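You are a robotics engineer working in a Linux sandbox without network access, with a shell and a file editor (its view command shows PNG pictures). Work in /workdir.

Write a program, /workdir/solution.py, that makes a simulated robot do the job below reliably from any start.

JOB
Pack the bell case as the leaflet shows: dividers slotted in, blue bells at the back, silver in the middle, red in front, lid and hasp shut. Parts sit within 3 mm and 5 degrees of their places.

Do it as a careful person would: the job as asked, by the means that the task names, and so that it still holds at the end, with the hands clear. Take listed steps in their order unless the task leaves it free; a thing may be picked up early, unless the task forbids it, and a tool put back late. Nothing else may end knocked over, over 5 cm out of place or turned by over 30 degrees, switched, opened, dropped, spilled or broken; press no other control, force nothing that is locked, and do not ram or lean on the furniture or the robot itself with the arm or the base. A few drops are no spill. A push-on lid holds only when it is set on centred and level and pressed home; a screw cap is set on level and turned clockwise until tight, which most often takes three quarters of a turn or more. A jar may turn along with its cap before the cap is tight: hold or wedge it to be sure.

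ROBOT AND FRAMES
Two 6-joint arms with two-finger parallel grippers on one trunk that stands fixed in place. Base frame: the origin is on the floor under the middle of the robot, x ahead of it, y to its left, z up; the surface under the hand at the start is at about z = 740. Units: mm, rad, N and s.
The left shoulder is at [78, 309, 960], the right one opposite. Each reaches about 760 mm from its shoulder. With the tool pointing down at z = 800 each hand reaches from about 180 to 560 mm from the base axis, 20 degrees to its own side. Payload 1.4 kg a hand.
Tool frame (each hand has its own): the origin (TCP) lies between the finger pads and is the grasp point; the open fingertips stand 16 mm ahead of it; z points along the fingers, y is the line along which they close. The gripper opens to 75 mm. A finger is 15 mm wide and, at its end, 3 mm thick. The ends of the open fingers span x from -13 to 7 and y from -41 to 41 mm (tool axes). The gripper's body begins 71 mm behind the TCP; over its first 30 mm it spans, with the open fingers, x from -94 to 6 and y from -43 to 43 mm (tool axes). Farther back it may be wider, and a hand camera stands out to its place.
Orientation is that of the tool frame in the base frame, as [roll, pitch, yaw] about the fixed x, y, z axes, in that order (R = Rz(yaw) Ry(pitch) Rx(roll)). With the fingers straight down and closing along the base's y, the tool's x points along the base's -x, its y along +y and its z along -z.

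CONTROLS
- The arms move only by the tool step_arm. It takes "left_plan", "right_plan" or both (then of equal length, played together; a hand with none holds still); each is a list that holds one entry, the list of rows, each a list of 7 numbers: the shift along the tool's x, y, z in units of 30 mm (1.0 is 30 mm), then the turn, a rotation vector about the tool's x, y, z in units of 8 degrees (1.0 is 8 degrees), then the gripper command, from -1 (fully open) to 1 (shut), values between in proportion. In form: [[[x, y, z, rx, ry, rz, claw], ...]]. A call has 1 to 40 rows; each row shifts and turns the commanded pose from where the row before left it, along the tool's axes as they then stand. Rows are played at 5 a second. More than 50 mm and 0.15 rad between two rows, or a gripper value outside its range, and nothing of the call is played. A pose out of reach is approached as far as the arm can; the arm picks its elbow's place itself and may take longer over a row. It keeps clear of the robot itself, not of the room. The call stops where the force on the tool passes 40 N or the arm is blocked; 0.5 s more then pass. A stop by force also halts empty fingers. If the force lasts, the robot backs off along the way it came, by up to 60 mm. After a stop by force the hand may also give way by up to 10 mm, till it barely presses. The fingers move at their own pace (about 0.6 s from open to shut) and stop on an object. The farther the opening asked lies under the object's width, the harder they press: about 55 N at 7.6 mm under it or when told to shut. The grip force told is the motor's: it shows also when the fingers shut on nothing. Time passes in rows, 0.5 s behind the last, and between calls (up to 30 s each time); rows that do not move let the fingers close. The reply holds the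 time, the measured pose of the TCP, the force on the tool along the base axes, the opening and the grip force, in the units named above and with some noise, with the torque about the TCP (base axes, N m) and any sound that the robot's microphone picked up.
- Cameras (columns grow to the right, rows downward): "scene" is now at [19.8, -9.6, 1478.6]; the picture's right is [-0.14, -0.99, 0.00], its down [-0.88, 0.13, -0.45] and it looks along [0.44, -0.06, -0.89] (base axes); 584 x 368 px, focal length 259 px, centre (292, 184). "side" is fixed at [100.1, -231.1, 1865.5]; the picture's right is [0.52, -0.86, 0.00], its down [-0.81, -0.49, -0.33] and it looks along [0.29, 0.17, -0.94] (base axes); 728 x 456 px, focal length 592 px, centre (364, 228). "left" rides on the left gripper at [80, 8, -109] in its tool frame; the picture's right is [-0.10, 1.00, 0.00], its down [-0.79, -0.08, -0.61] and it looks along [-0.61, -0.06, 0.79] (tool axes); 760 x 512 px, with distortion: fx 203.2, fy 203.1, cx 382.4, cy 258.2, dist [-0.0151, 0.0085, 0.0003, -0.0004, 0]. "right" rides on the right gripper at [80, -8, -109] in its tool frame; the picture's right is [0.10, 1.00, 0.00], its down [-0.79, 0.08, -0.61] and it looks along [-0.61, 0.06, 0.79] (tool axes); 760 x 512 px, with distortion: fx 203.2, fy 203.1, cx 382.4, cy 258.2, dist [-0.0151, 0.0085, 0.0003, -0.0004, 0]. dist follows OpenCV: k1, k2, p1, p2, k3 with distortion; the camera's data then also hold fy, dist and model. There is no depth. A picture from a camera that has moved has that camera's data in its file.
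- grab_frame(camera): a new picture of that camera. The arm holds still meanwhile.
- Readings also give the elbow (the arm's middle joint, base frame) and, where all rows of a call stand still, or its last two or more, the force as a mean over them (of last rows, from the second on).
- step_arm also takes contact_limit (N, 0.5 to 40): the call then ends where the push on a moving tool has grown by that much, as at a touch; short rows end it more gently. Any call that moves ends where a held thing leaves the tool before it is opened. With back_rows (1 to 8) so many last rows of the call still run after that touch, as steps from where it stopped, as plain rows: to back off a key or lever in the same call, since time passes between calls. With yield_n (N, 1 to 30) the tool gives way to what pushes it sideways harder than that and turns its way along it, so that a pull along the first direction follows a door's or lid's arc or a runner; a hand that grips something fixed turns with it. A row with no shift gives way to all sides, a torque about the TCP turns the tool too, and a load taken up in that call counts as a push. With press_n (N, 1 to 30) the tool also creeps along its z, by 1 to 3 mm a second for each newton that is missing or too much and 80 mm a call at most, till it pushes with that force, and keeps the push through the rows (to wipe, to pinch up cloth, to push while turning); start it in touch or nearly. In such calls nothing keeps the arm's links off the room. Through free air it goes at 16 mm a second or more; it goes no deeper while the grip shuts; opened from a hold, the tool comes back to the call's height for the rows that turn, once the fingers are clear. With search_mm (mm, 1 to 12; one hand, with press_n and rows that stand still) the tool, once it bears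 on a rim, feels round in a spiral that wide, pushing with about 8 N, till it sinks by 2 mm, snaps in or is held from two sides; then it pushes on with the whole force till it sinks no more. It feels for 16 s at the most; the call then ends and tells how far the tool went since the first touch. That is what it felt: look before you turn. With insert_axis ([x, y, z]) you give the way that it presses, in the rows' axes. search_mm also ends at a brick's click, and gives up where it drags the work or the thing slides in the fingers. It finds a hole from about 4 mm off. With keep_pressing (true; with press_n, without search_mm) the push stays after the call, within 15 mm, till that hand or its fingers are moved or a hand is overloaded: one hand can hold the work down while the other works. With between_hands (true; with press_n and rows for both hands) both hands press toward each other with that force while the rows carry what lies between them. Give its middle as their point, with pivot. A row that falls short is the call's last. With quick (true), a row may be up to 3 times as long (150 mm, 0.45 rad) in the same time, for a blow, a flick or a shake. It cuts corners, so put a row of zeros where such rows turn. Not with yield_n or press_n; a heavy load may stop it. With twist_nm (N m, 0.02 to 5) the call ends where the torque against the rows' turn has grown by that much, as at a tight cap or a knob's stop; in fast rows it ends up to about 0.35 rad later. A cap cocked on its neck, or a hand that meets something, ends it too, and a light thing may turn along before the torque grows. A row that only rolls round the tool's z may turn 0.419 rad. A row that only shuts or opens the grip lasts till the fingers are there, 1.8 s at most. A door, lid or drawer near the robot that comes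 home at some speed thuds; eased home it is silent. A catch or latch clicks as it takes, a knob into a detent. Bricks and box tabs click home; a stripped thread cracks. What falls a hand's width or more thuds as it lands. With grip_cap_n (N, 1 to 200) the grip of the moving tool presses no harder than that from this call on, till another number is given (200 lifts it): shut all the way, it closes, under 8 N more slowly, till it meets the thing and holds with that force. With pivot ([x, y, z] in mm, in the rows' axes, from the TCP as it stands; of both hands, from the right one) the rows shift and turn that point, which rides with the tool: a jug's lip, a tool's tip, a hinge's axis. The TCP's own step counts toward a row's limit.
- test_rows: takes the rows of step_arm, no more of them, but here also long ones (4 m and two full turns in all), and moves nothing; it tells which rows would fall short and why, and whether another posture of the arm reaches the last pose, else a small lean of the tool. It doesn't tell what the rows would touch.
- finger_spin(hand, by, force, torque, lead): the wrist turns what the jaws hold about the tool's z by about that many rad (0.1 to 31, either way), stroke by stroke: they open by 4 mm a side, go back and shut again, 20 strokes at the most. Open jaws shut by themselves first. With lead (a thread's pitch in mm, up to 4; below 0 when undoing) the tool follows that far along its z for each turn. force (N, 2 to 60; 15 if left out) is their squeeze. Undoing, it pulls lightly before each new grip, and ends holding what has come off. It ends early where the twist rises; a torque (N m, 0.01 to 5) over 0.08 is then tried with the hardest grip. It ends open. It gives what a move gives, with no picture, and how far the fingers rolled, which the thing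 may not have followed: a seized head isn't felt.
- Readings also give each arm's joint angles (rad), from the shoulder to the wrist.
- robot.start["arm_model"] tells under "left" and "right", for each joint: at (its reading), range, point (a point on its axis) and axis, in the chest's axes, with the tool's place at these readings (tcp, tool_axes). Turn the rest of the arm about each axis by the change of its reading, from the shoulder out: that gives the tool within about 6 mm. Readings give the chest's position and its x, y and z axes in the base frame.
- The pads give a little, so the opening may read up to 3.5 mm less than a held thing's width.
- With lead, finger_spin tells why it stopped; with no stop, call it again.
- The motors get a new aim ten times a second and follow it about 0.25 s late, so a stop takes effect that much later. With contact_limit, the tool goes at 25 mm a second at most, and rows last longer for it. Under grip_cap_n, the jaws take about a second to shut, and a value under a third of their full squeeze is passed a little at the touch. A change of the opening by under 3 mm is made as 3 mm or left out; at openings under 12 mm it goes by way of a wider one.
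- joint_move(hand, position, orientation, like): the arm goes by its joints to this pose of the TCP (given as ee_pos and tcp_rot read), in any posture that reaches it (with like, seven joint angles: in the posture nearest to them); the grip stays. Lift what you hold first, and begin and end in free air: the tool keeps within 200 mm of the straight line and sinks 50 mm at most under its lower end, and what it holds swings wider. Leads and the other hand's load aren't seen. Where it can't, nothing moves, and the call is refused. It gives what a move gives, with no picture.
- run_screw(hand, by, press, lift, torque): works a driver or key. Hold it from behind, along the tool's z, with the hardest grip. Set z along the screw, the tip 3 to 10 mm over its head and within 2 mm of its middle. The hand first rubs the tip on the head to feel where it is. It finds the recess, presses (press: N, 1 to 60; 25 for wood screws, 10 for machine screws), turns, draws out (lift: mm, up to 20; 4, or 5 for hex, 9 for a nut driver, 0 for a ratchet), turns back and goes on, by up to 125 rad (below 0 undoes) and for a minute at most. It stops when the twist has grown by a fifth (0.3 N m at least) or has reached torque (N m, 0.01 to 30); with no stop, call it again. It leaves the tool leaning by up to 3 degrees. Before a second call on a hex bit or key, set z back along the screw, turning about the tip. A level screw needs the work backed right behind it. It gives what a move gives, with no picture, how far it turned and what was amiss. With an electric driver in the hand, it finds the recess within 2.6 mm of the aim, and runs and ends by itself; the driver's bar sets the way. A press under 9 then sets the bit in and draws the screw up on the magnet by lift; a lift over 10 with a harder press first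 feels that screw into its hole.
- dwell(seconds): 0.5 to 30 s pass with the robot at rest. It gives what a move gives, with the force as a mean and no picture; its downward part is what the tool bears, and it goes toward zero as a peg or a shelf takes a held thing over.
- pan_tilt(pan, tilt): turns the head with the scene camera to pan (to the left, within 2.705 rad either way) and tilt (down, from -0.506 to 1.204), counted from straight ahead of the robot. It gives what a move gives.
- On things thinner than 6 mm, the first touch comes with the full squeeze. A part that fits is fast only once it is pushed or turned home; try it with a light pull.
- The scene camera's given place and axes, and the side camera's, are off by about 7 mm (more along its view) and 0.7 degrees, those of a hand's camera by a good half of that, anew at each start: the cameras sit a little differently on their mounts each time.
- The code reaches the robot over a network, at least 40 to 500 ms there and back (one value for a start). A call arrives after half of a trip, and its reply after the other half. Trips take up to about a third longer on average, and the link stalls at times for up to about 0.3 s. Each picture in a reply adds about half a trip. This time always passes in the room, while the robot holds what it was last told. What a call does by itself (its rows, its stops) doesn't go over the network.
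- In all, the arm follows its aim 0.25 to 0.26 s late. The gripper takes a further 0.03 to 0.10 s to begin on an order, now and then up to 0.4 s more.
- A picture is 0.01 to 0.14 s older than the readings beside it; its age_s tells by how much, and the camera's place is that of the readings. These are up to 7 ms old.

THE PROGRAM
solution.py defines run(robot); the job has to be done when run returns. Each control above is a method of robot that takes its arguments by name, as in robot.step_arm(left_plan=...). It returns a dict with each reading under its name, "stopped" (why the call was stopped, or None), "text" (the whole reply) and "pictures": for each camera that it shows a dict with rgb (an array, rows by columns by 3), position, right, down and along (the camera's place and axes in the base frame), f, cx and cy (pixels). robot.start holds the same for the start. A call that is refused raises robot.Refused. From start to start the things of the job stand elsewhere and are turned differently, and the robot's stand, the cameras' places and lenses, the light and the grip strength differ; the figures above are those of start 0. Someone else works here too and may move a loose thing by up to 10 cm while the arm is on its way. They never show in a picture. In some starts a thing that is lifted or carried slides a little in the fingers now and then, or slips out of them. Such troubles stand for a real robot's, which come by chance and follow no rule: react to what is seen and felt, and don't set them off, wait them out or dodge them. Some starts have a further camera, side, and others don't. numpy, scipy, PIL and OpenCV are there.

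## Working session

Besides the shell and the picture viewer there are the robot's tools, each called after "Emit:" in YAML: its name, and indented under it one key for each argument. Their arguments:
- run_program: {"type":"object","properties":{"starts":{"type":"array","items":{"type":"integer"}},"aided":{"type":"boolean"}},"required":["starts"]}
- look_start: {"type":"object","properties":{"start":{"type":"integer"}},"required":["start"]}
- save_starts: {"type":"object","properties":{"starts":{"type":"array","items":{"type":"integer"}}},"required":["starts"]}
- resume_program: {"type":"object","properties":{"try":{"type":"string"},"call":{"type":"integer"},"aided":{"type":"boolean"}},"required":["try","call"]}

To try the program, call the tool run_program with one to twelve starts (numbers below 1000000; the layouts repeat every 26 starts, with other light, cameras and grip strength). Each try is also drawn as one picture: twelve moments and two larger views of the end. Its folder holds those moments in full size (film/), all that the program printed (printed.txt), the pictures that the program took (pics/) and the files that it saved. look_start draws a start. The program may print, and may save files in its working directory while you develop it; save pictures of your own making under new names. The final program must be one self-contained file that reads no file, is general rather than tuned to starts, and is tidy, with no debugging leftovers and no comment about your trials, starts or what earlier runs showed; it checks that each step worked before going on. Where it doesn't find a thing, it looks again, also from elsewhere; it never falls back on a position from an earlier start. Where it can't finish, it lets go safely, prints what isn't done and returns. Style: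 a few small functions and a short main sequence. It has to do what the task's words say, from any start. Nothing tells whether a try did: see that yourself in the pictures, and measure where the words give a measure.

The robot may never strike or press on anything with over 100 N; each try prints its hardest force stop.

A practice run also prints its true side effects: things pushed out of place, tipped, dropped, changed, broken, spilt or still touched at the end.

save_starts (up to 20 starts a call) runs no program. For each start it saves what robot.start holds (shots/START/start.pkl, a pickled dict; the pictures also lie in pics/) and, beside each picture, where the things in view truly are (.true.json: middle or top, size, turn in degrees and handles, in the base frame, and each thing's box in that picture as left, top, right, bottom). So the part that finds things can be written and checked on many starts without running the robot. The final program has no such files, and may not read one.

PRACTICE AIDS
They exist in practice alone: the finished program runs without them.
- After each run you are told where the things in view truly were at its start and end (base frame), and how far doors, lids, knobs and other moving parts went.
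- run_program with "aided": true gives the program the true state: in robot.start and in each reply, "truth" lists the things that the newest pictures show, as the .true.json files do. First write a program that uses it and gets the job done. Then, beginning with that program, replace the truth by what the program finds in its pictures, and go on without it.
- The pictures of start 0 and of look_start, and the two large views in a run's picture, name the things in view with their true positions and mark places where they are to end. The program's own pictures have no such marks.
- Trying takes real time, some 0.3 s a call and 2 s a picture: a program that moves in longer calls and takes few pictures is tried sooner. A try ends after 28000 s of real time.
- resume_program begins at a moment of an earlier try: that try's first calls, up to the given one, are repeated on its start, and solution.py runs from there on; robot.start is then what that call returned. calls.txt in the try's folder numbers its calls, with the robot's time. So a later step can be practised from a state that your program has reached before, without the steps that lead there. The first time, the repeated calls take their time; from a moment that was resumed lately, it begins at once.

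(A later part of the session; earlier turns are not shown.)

View /workdir/v/a.png

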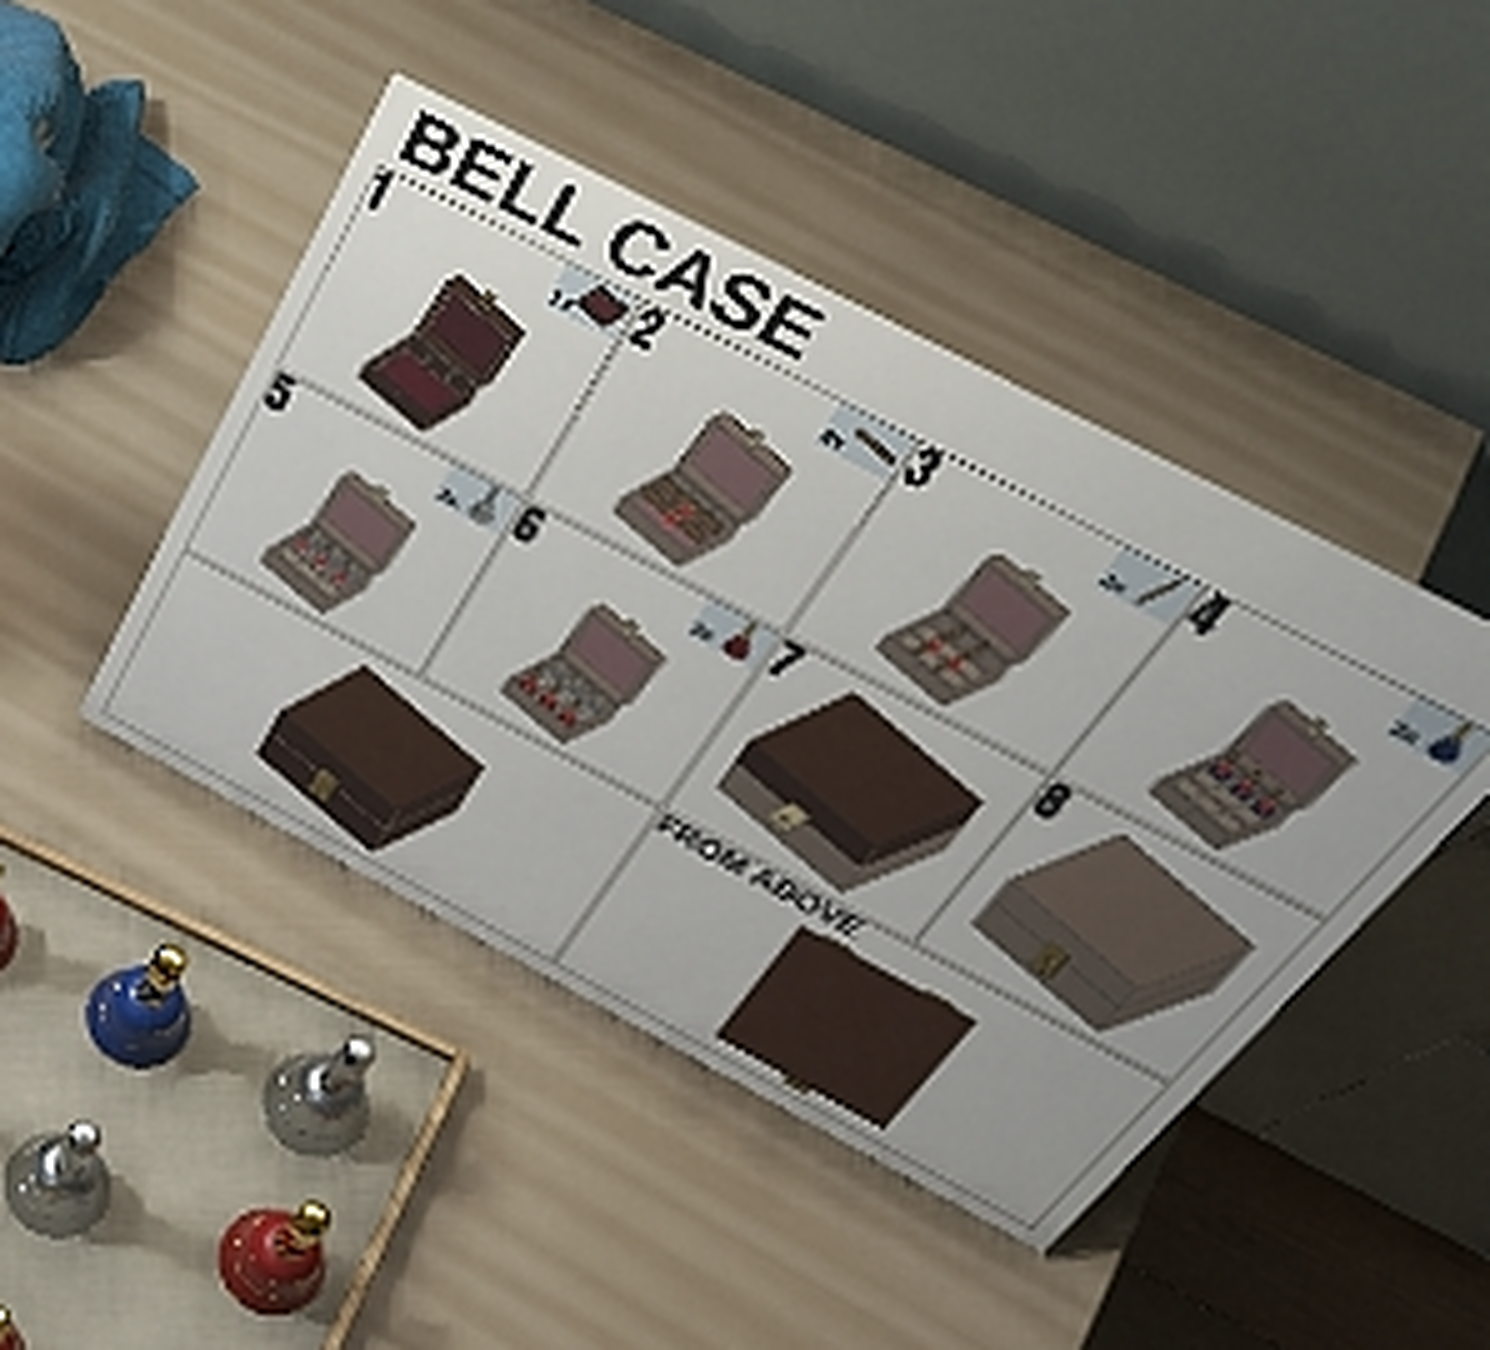

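View /workdir/v/b.png

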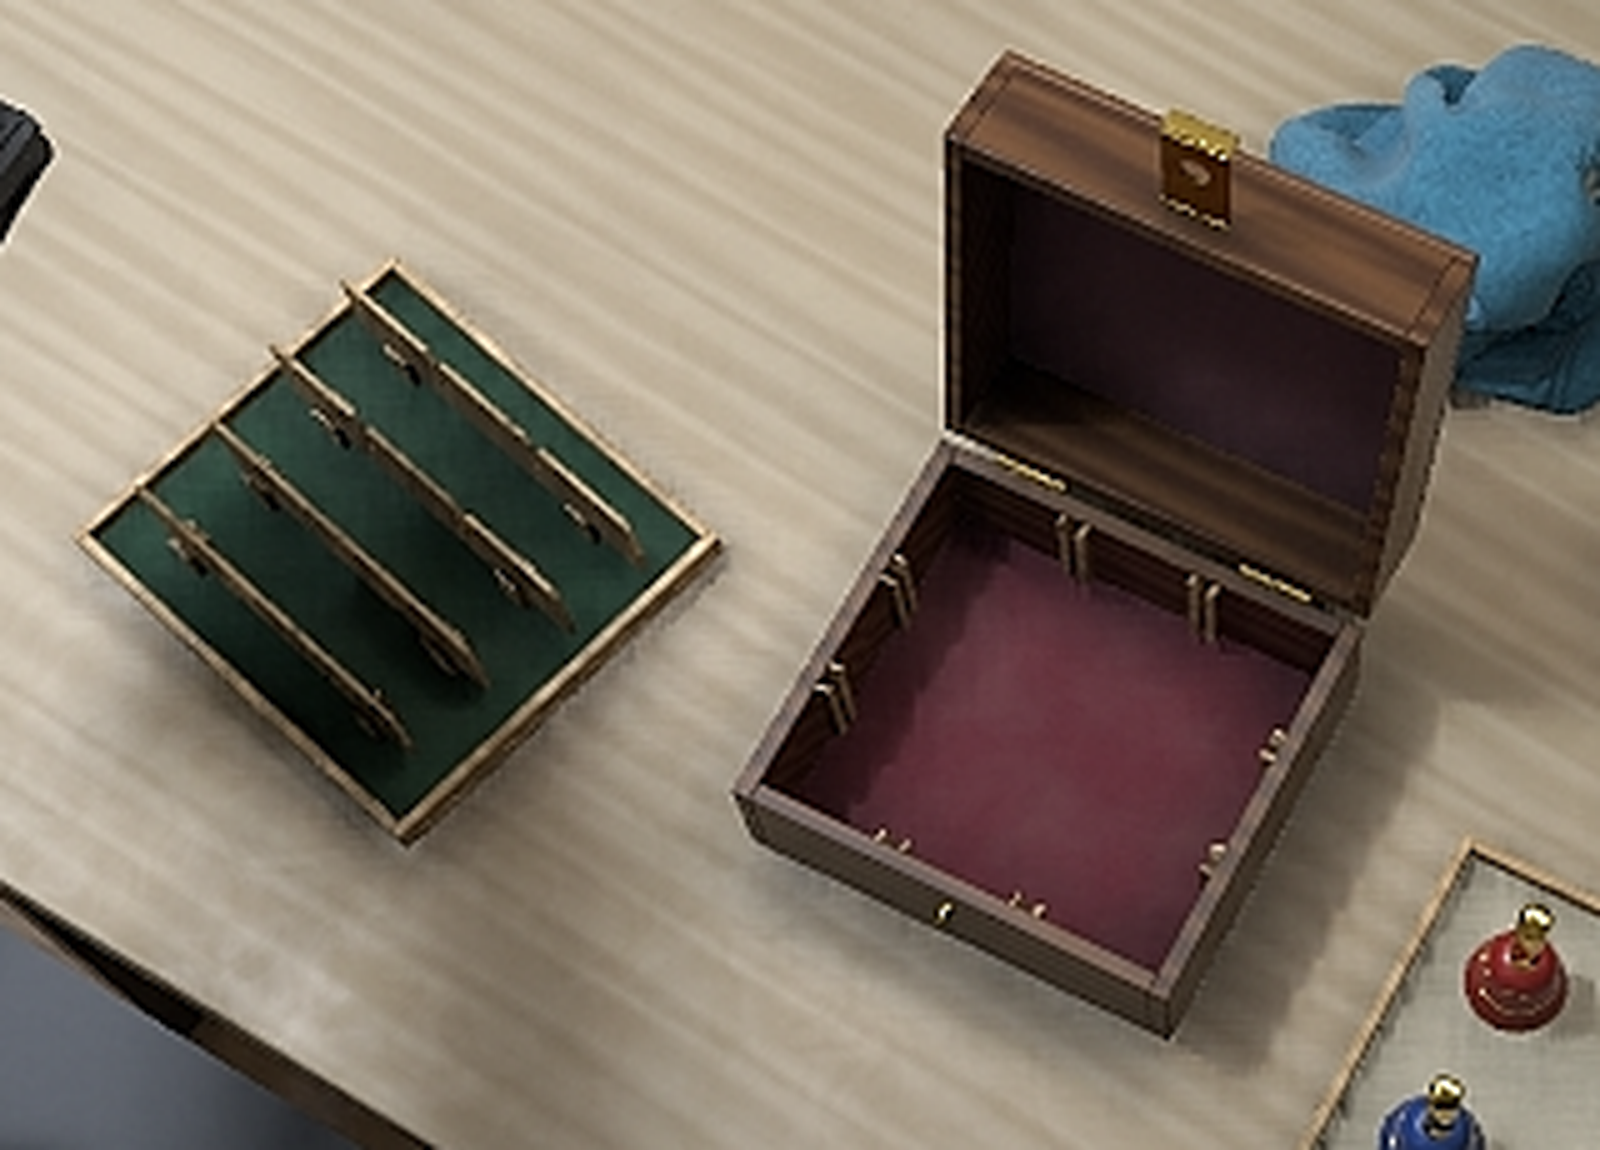

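```bash
cd /workdir; cat > solution.py <<'EOF'
import numpy as np, os, sys, time, json
from scipy.spatial.transform import Rotation as Rot

def pose(r, h):
    return np.array(r[h+'_ee_pos'], float), Rot.from_euler('xyz', r[h+'_tcp_rot']).as_matrix()

def down(yaw=0, pitch=0):
    return Rot.from_euler('z', yaw, degrees=True).as_matrix() @ np.diag([-1., 1, -1]) @ Rot.from_euler('y', pitch, degrees=True).as_matrix()

def rows(p0, R0, p1, R1, g, step=30, turn=7):
    rv = Rot.from_matrix(R0.T @ R1).as_rotvec()
    n = int(max(1, np.ceil(np.linalg.norm(p1-p0)/step), np.ceil(np.degrees(np.linalg.norm(rv))/turn)))
    out = []
    for i in range(n):
        R = R0 @ Rot.from_rotvec(rv*i/n).as_matrix()
        out.append([*(R.T @ (p1-p0)/n/30), *(np.degrees(rv)/n/8), g])
    return [[float(x) for x in r] for r in out]

def run(robot):
    print(os.getcwd(), os.listdir('.'), sys.path, os.path.exists('/workdir/shots'), os.cpu_count())
    print([a for a in dir(robot) if not a.startswith('_')])
    r = robot.start
    cmd = {h: pose(r, h) for h in ('left', 'right')}
    def go(h, p, R, g=-1, **k):
        p = np.array(p, float)
        pl = rows(*cmd[h], p, R, g) + [[0,0,0,0,0,0,g]]*2
        r = robot.step_arm(**{h+'_plan': [pl]}, **k)
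        cmd[h] = (p, R)
        q, Q = pose(r, h)
        print(h, 'cmd', p, 'err', (q-p).round(1), np.degrees(Rot.from_matrix(Q@R.T).as_rotvec()).round(2), r['stopped'], list(r['pictures']), r['clock'], r[h+'_force'], r[h+'_joint angles'])
        return r
    r = go('left', [388, 345, 900], down(-11))
    print(r['text']); print(r.keys())
    print(r.get('truth'))
    r = robot.grab_frame(camera='left'); print(r['text'], r.keys())
    for i in range(3):
        r = robot.step_arm(left_plan=[[[0,0,0,0,0,0,-1]]]); print(r['left_ee_pos'], r['clock'])
    go('left', [329, 357, 820], down(-11)); robot.grab_frame(camera='left')
    go('left', [329, 357, 820], down(-11), 1); robot.grab_frame(camera='left')
    go('left', [388, 345, 830], down(79), 0.5); robot.grab_frame(camera='left')
    go('left', [388, 345, 900], down(0)); 
    go('left', [400, 59, 900], down(4)); robot.grab_frame(camera='left')
    go('left', [400, 59, 830], down(4)); robot.grab_frame(camera='left')
    go('left', [400, 59, 860], down(-86)); robot.grab_frame(camera='left')
    go('left', [430, 59, 830], down(-86)); robot.grab_frame(camera='left')
    go('left', [400, 59, 900], down(-86))
    go('left', [300, 400, 950], down(0))
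    go('right', [330, -230, 900], down(0)); robot.grab_frame(camera='right')
    go('right', [313, -231, 860], down(0)); robot.grab_frame(camera='right')
    go('right', [313, -231, 860], down(0), 1); robot.grab_frame(camera='right')
    go('right', [520, -280, 950], down(0, 20), -1); robot.grab_frame(camera='right')
    robot.grab_frame(camera='side')
EOF
```

```text
(no output)
```

Emit:
run_program:
  starts: [0]
  aided: true

```text
start 0: the program ran to its end; ended at 38 s after 31 calls; force stops 0; side effects: none; picture: runs/003_start0/film.png
truly, at the start (base frame, mm): bell case middle [443.0, 59.0, 768.0], turned -86.0 degrees; long divider middle [447.0, 333.0, 767.0], turned -101.0 degrees; short divider middle [368.0, 349.0, 767.0], turned -101.0 degrees; long divider middle [407.0, 341.0, 767.0], turned -101.0 degrees; short divider middle [329.0, 357.0, 767.0], turned -101.0 degrees; blue souvenir bell middle [463.0, -222.0, 788.0], turned 93.0 degrees; blue souvenir bell middle [317.0, -305.0, 788.0], turned 93.0 degrees; blue souvenir bell middle [383.0, -151.0, 788.0], turned 93.0 degrees; silver souvenir bell middle [309.0, -156.0, 788.0], turned 93.0 degrees; silver souvenir bell middle [467.0, -297.0, 788.0], turned 93.0 degrees; silver souvenir bell middle [388.0, -226.0, 788.0], turned 93.0 degrees; red souvenir bell middle [403.0, -311.0, 788.0], turned -112.0 degrees; red souvenir bell middle [458.0, -147.0, 788.0], turned 93.0 degrees; red souvenir bell middle [313.0, -231.0, 788.0], turned 93.0 degrees; divider tray middle [388.0, 345.0, 753.0], turned -101.0 degrees; souvenir bell tray middle [388.0, -226.0, 747.0], turned -87.0 degrees
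truly, at the end (base frame, mm): bell case middle [443.0, 59.0, 768.0], turned -86.0 degrees; long divider middle [447.0, 333.0, 767.0], turned -101.0 degrees; short divider middle [368.0, 349.0, 767.0], turned -101.0 degrees; long divider middle [407.0, 341.0, 767.0], turned -101.0 degrees; short divider middle [329.0, 357.0, 767.0], turned -101.0 degrees; blue souvenir bell middle [463.0, -222.0, 788.0], turned 93.0 degrees; blue souvenir bell middle [317.0, -305.0, 788.0], turned 93.0 degrees; blue souvenir bell middle [383.0, -151.0, 788.0], turned 93.0 degrees; silver souvenir bell middle [309.0, -156.0, 788.0], turned 93.0 degrees; silver souvenir bell middle [467.0, -297.0, 788.0], turned 93.0 degrees; silver souvenir bell middle [388.0, -226.0, 788.0], turned 93.0 degrees; red souvenir bell middle [403.0, -311.0, 788.0], turned -112.0 degrees; red souvenir bell middle [458.0, -147.0, 788.0], turned 93.0 degrees; red souvenir bell middle [313.0, -231.0, 788.0], turned 93.0 degrees; souvenir bell tray middle [388.0, -226.0, 747.0], turned -87.0 degrees; divider tray middle [388.0, 345.0, 753.0], turned -101.0 degrees
truly, parts that move: bell case lid turns from 0 (shut) to 100 (open) degrees: 100 at the start, 100 to 100 on the way, 100 at the end; brass hasp turns from 0 (shut) to 100 (open) degrees: 80 at the start, 80 to 80 on the way, 80 at the end
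0, 345.0, 753.0], 'size': [200.0, 180.0, 26.0], 'yaw': -101.0, 'tilt': 0, 'foot_top_z': [740.0, 766.0]}, {'name': 'bell case lid', 'centre': [581.0, 69.0, 877.0], 'handles': [[588.0, 20.0, 963.0]], 'moves': 'turns', 'axis': [-0.07, 1.0, 0.0], 'pivot': [534.0, 66.0, 796.0], 'now': 100.0, 'shut_open': [0.0, 100.0]}]
taken dict_keys(['stopped', 'text', 'taken', 'truth', 'pictures'])
[387.3, 345.4, 901.7] 3.0
[387.4, 345.4, 901.7] 3.8
[387.4, 345.4, 901.7] 4.6
left cmd [329. 357. 820.] err [-1.  -4.4  1.3] [0.09 0.27 0.08] None [] 6.3 [2.4, -0.3, -0.4] [-0.14, 0.349, 0.0, 2.082, 0.716, 1.573, -0.332]
left cmd [329. 357. 820.] err [-1.8 -4.5  0.8] [0.14 0.26 0.08] None [] 8.0 [0.3, -0.7, 0.0] [-0.14, 0.347, 0.0, 2.089, 0.71, 1.574, -0.33]
left cmd [388. 345. 830.] err [ 0.1 -1.4 -1.4] [-0.02 -0.09 -0.3 ] None [] 11.6 [-0.3, 0.3, -0.1] [-0.251, 0.435, 0.0, 1.918, 0.787, 1.571, 1.121]
left cmd [388. 345. 900.] err [-0.9  0.1 -3.9] [-0.09  0.4   0.44] None [] 15.1 [0.0, 0.7, -1.1] [-0.122, 0.435, 0.0, 1.63, 1.084, 1.571, -0.115]
left cmd [400.  59. 900.] err [-0.8  1.7 -0.8] [-0.2  -0.13 -0.3 ] None [] 18.0 [2.2, -0.1, -0.7] [0.553, 0.738, 0.0, 1.134, 1.265, 1.569, 0.618]
left cmd [400.  59. 830.] err [-0.7  1.3  1.2] [-0.3  -0.25 -0.19] None [] 19.7 [0.4, 1.2, 0.4] [0.553, 0.792, 0.0, 1.316, 1.028, 1.569, 0.62]
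left cmd [400.  59. 860.] err [-0.6  1.  -2.2] [0.1  0.21 0.42] None [] 23.4 [3.1, -2.0, -0.9] [0.691, 0.749, 0.0, 1.283, 1.114, 1.571, -0.803]
left cmd [430.  59. 830.] err [-2.4  0.9  1.3] [0.16 0.22 0.14] None [] 24.8 [-3.4, 2.2, -0.6] [0.654, 0.874, 0.0, 1.168, 1.105, 1.571, -0.846]
left cmd [400.  59. 900.] err [-0.8  1.6 -5.3] [ 0.48  0.53 -0.09] None [] 26.5 [-0.3, 0.6, -0.9] [0.691, 0.731, 0.0, 1.168, 1.257, 1.571, -0.812]
left cmd [300. 400. 950.] err [-1.6  0.8 -2.8] [ 0.21  0.11 -0.09] None [] 30.0 [-1.7, -0.8, -1.2] [-0.34, 0.115, 0.0, 1.834, 1.194, 1.574, -0.342]
right cmd [ 330. -230.  900.] err [-3.2  0.4  0.7] [0.32 0.29 0.09] None [] 33.0 [-2.4, -0.6, 0.0] [0.22, 0.227, 0.0, 1.892, 1.026, 1.566, 0.218]
right cmd [ 313. -231.  860.] err [0.6 1.5 3.6] [ 0.38 -0.11  0.03] None [] 34.5 [1.1, -1.0, 1.1] [0.229, 0.229, 0.0, 2.047, 0.862, 1.564, 0.229]
right cmd [ 313. -231.  860.] err [0.  1.3 2.4] [ 0.21 -0.11 -0.02] None [] 36.1 [-0.5, -0.2, 0.8] [0.23, 0.229, 0.0, 2.053, 0.857, 1.569, 0.23]
right cmd [ 520. -280.  950.] err [-86.9  21.4 -36.6] [-0.31 -8.83  0.06] None [] 37.8 [-7.5, -0.9, -2.1] [0.094, 0.819, 0.0, 0.991, 1.527, 1.559, 0.093]
```

```bash
cd /workdir; ls -R runs/003_start0 | head -80; cut -c1-900 runs/003_start0/printed.txt | head -30; cat runs/003_start0/calls.txt | cut -c1-200 | head
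```

```text
runs/003_start0:
calls.txt
film
film.png
pics
printed.txt
solution.py

runs/003_start0/film:
00_0s.png
01_6s.png
02_6s.png
03_12s.png
04_18s.png
05_18s.png
06_23s.png
07_23s.png
08_30s.png
09_36s.png
10_36s.png
11_38s.png

runs/003_start0/pics:
000_left.json
000_left.png
000_right.json
000_right.png
000_scene.json
000_scene.png
000_side.json
000_side.png
002_left.json
002_left.png
008_left.json
008_left.png
010_left.json
010_left.png
013_left.json
013_left.png
017_left.json
017_left.png
019_left.json
019_left.png
022_left.json
022_left.png
024_left.json
024_left.png
029_right.json
029_right.png
031_right.json
031_right.png
034_right.json
034_right.png
036_right.json
036_right.png
037_side.json
037_side.png
['Refused', 'start']
left cmd [388. 345. 900.] err [-0.7  0.4  1.7] [ 0.11  0.09 -0.09] None [] 2.2 [-2.6, 0.3, -0.6] [-0.099, 0.421, 0.0, 1.628, 1.096, 1.573, -0.291]
clock: 2.2
left_ee_pos: [387.3, 345.4, 901.7]
left_tcp_rot: [3.14, -0.002, 2.948]
left_force: [-2.6, 0.3, -0.6]
left_mean force: [-4.8, -0.54, -0.85]
left_wrist_torque: [0.02, 0.01, -0.01]
left_finger_gap: 74.9
left_grip_force: 0.0
left_joint angles: [-0.099, 0.421, 0.0, 1.628, 1.096, 1.573, -0.291]
left_elbow: [187.2, 313.1, 1201.0]
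right_ee_pos: [243.2, -484.4, 1012.1]
right_tcp_rot: [-3.127, 0.002, 3.14]
right_force: [0.2, 0.2, 0.4]
right_mean force: [0.19, 0.09, 0.13]
right_wrist_torque: [0.02, 0.01, 0.02]
right_finger_gap: 74.9
right_grip_force: 0.0
right_joint angles: [-0.677, 0.073, 0.0, 1.62, 1.436, 1.581, -0.674]
right_elbow: [91.0, -325.1, 1223.1]
left joints allow a turn about the tool's z of: [1.745, -2.443]
chest position: [-0.1, -0.1, 960.0]
chest axes: [[1.0, 0.0, 0.0], [0.0, 1.0, 0.0], [0.0, 0.0, 1.0]]
head pan, tilt: [-0.143, 1.105]
dict_keys(['stopped', 'text', 'clock', 'left_ee_pos', 'left_tcp_rot', 'left_force', 'left_mean force', 'left_wrist_torque', 'left_finger_gap', 'left_grip_force', 'left_joint angles', 'left_elbow', 'right_ee_pos', 'right_tcp_rot', 'right_force', 'right_mean force', 'right_wrist_torque', 'right_finger_gap', 'right_grip_force', 'right_joint angles', 'right_elbow', "left joints allow a turn about the tool's z of", 'chest position', 'chest axes', 'head pan, tilt', 'truth', 'pictures'])
[{'name': 'bell case', 'centre': [443.0, 59.0, 768.0], 'size': [189.0, 179.0, 56.0], 'yaw': -86.0, 'tilt': 0, 'foot_top_z': [740.0, 796.0]}, {'name': 'long divider', 'centre': [447.0, 333.0, 767.0], 'size': [171.0, 2.0, 42.0], 'yaw': -101.0, 'tilt': 0, 'foot_top_z': [746.0, 788.0]}, {'name': 'short divider', 'centre': [368.0, 349.0, 767.0], 'size': [153.0, 2.0, 42.0], 'yaw': -101.0, 'tilt': 180, 'foot_top_z': [746.0, 788.0]}, {'name': 'long divider', 'centre': [407.0, 341.0, 767.0], 'size': [171.0, 2.0, 42.0], 'yaw': -101.0, 'tilt': 0, 'foot_top_z': [746.0, 788.0]}, {'name': 'short divider', 'centre': [329.0, 357.0, 767.0], 'size': [153.0, 2.0, 42.0], 'yaw': -101.0, 'tilt': 180, 'foot_top_z': [746.0, 788.0]}, {'name': 'blue souvenir bell', 'centre': [463.0, -222.0, 788.0], 'size':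 [40.0, 42.0, 84.0], 'yaw': 93.0, 'tilt': 0, 'foot_top_z': [746.0, 830.0]}, {'name': 'blue souvenir bell', 'c
taken dict_keys(['stopped', 'text', 'taken', 'truth', 'pictures'])
[387.3, 345.4, 901.7] 3.0
1 2.2 s step_arm
2 2.2 s grab_frame
3 3.0 s step_arm
4 3.8 s step_arm
5 4.6 s step_arm
6 6.3 s step_arm
7 6.4 s grab_frame
8 8.0 s step_arm
9 8.0 s grab_frame
10 11.6 s step_arm
```

View /workdir/runs/003_start0/film.png

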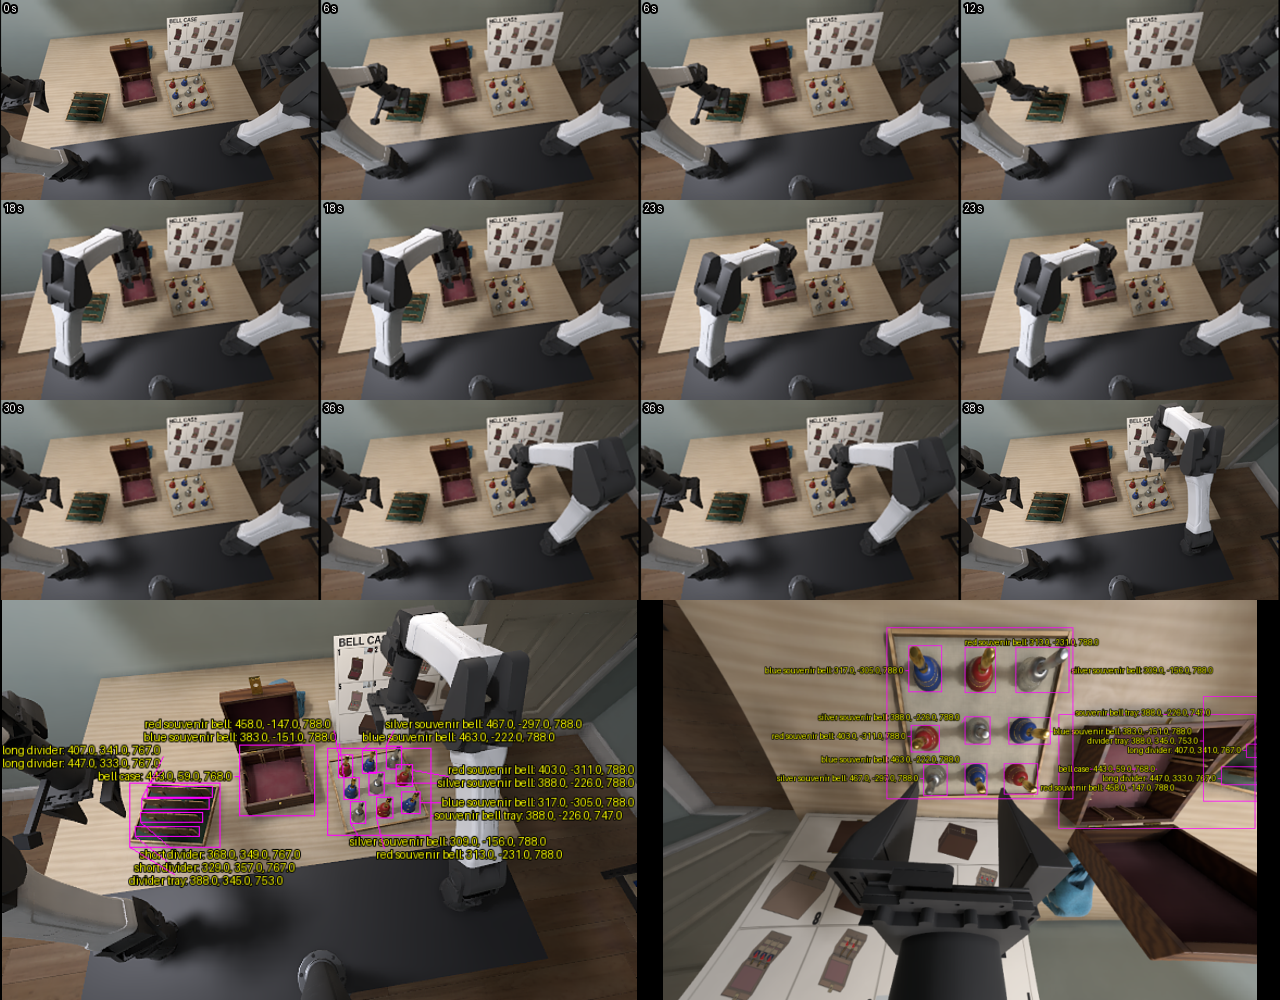

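```bash
cd /workdir; cat > mont.py <<'EOF'
import sys
from PIL import Image
# usage: mont.py out cols scale crop(l,t,r,b|-) files...
out,cols,sc,crop=sys.argv[1],int(sys.argv[2]),float(sys.argv[3]),sys.argv[4]
ims=[Image.open(f).convert('RGB') for f in sys.argv[5:]]
if crop!='-': ims=[im.crop(tuple(map(int,crop.split(',')))) for im in ims]
ims=[im.resize((int(im.width*sc),int(im.height*sc)),Image.BICUBIC) for im in ims]
w,h=max(i.width for i in ims),max(i.height for i in ims)
M=Image.new('RGB',(w*cols,h*((len(ims)+cols-1)//cols)))
for j,im in enumerate(ims): M.paste(im,((j%cols)*w,(j//cols)*h))
M.save(out)
EOF
P=runs/003_start0/pics; python3 mont.py v/a.png 2 1.7 160,60,620,420 $P/002_left.png $P/008_left.png $P/010_left.png $P/013_left.png;  python3 mont.py v/b.png 2 1.7 160,60,620,420 $P/017_left.png $P/019_left.png $P/022_left.png $P/024_left.png
```

```text
(no output)
```

View /workdir/v/a.png

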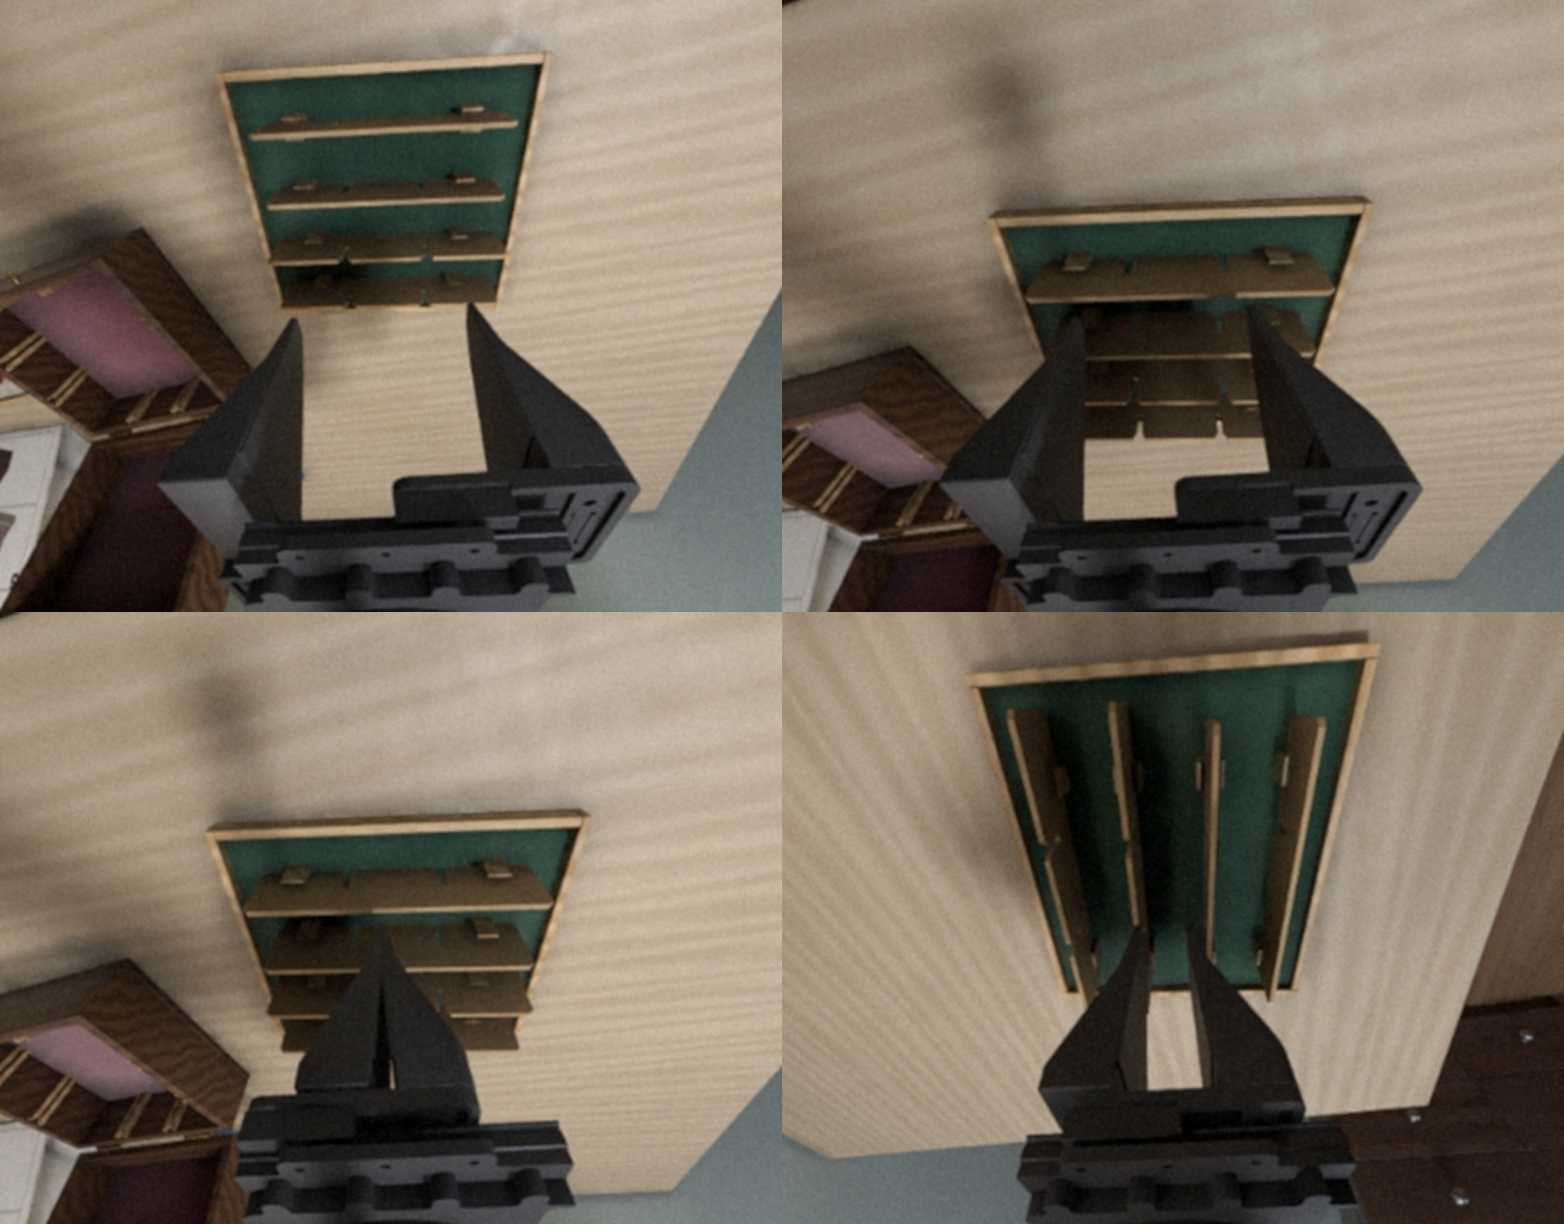

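View /workdir/v/b.png

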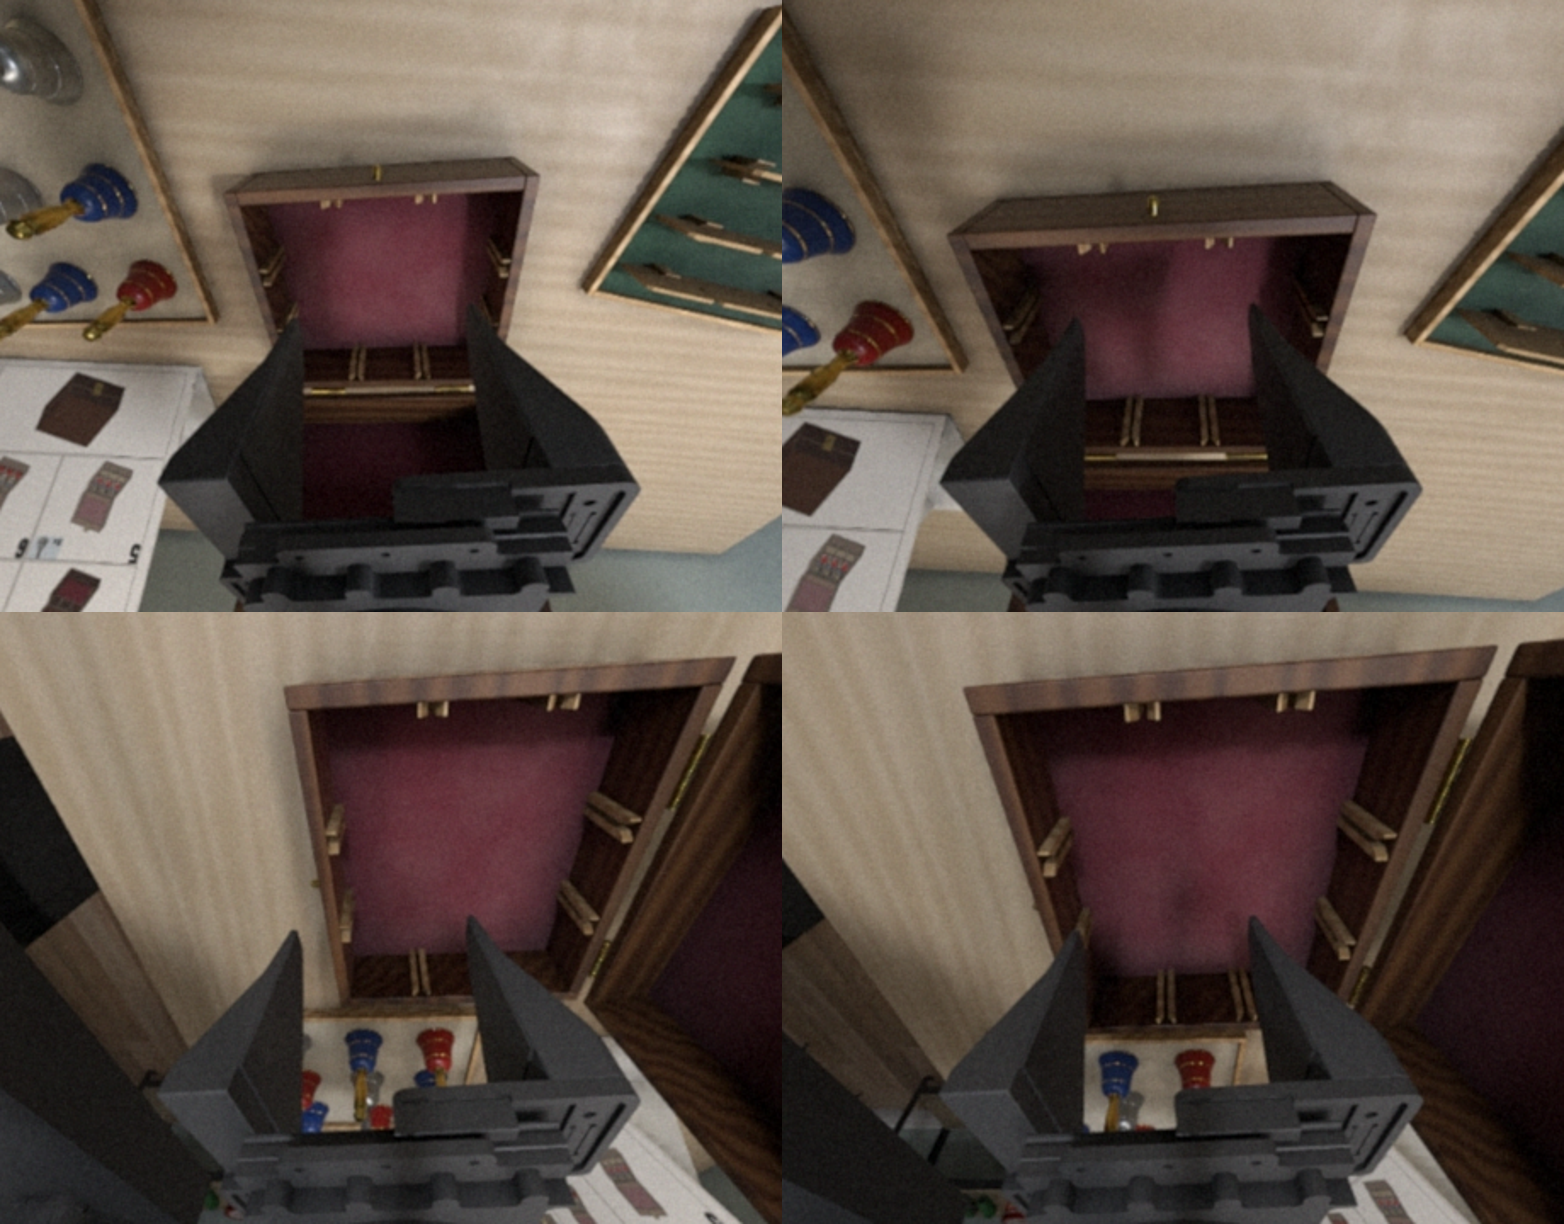

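```bash
cd /workdir; P=runs/003_start0/pics; python3 mont.py v/a.png 2 1.7 160,100,620,420 $P/029_right.png $P/031_right.png $P/034_right.png;  python3 mont.py v/b.png 1 3.5 560,310,760,512 $P/036_right.png; python3 mont.py v/c.png 1 5 300,90,620,330 $P/024_left.png
```

```text
(no output)
```

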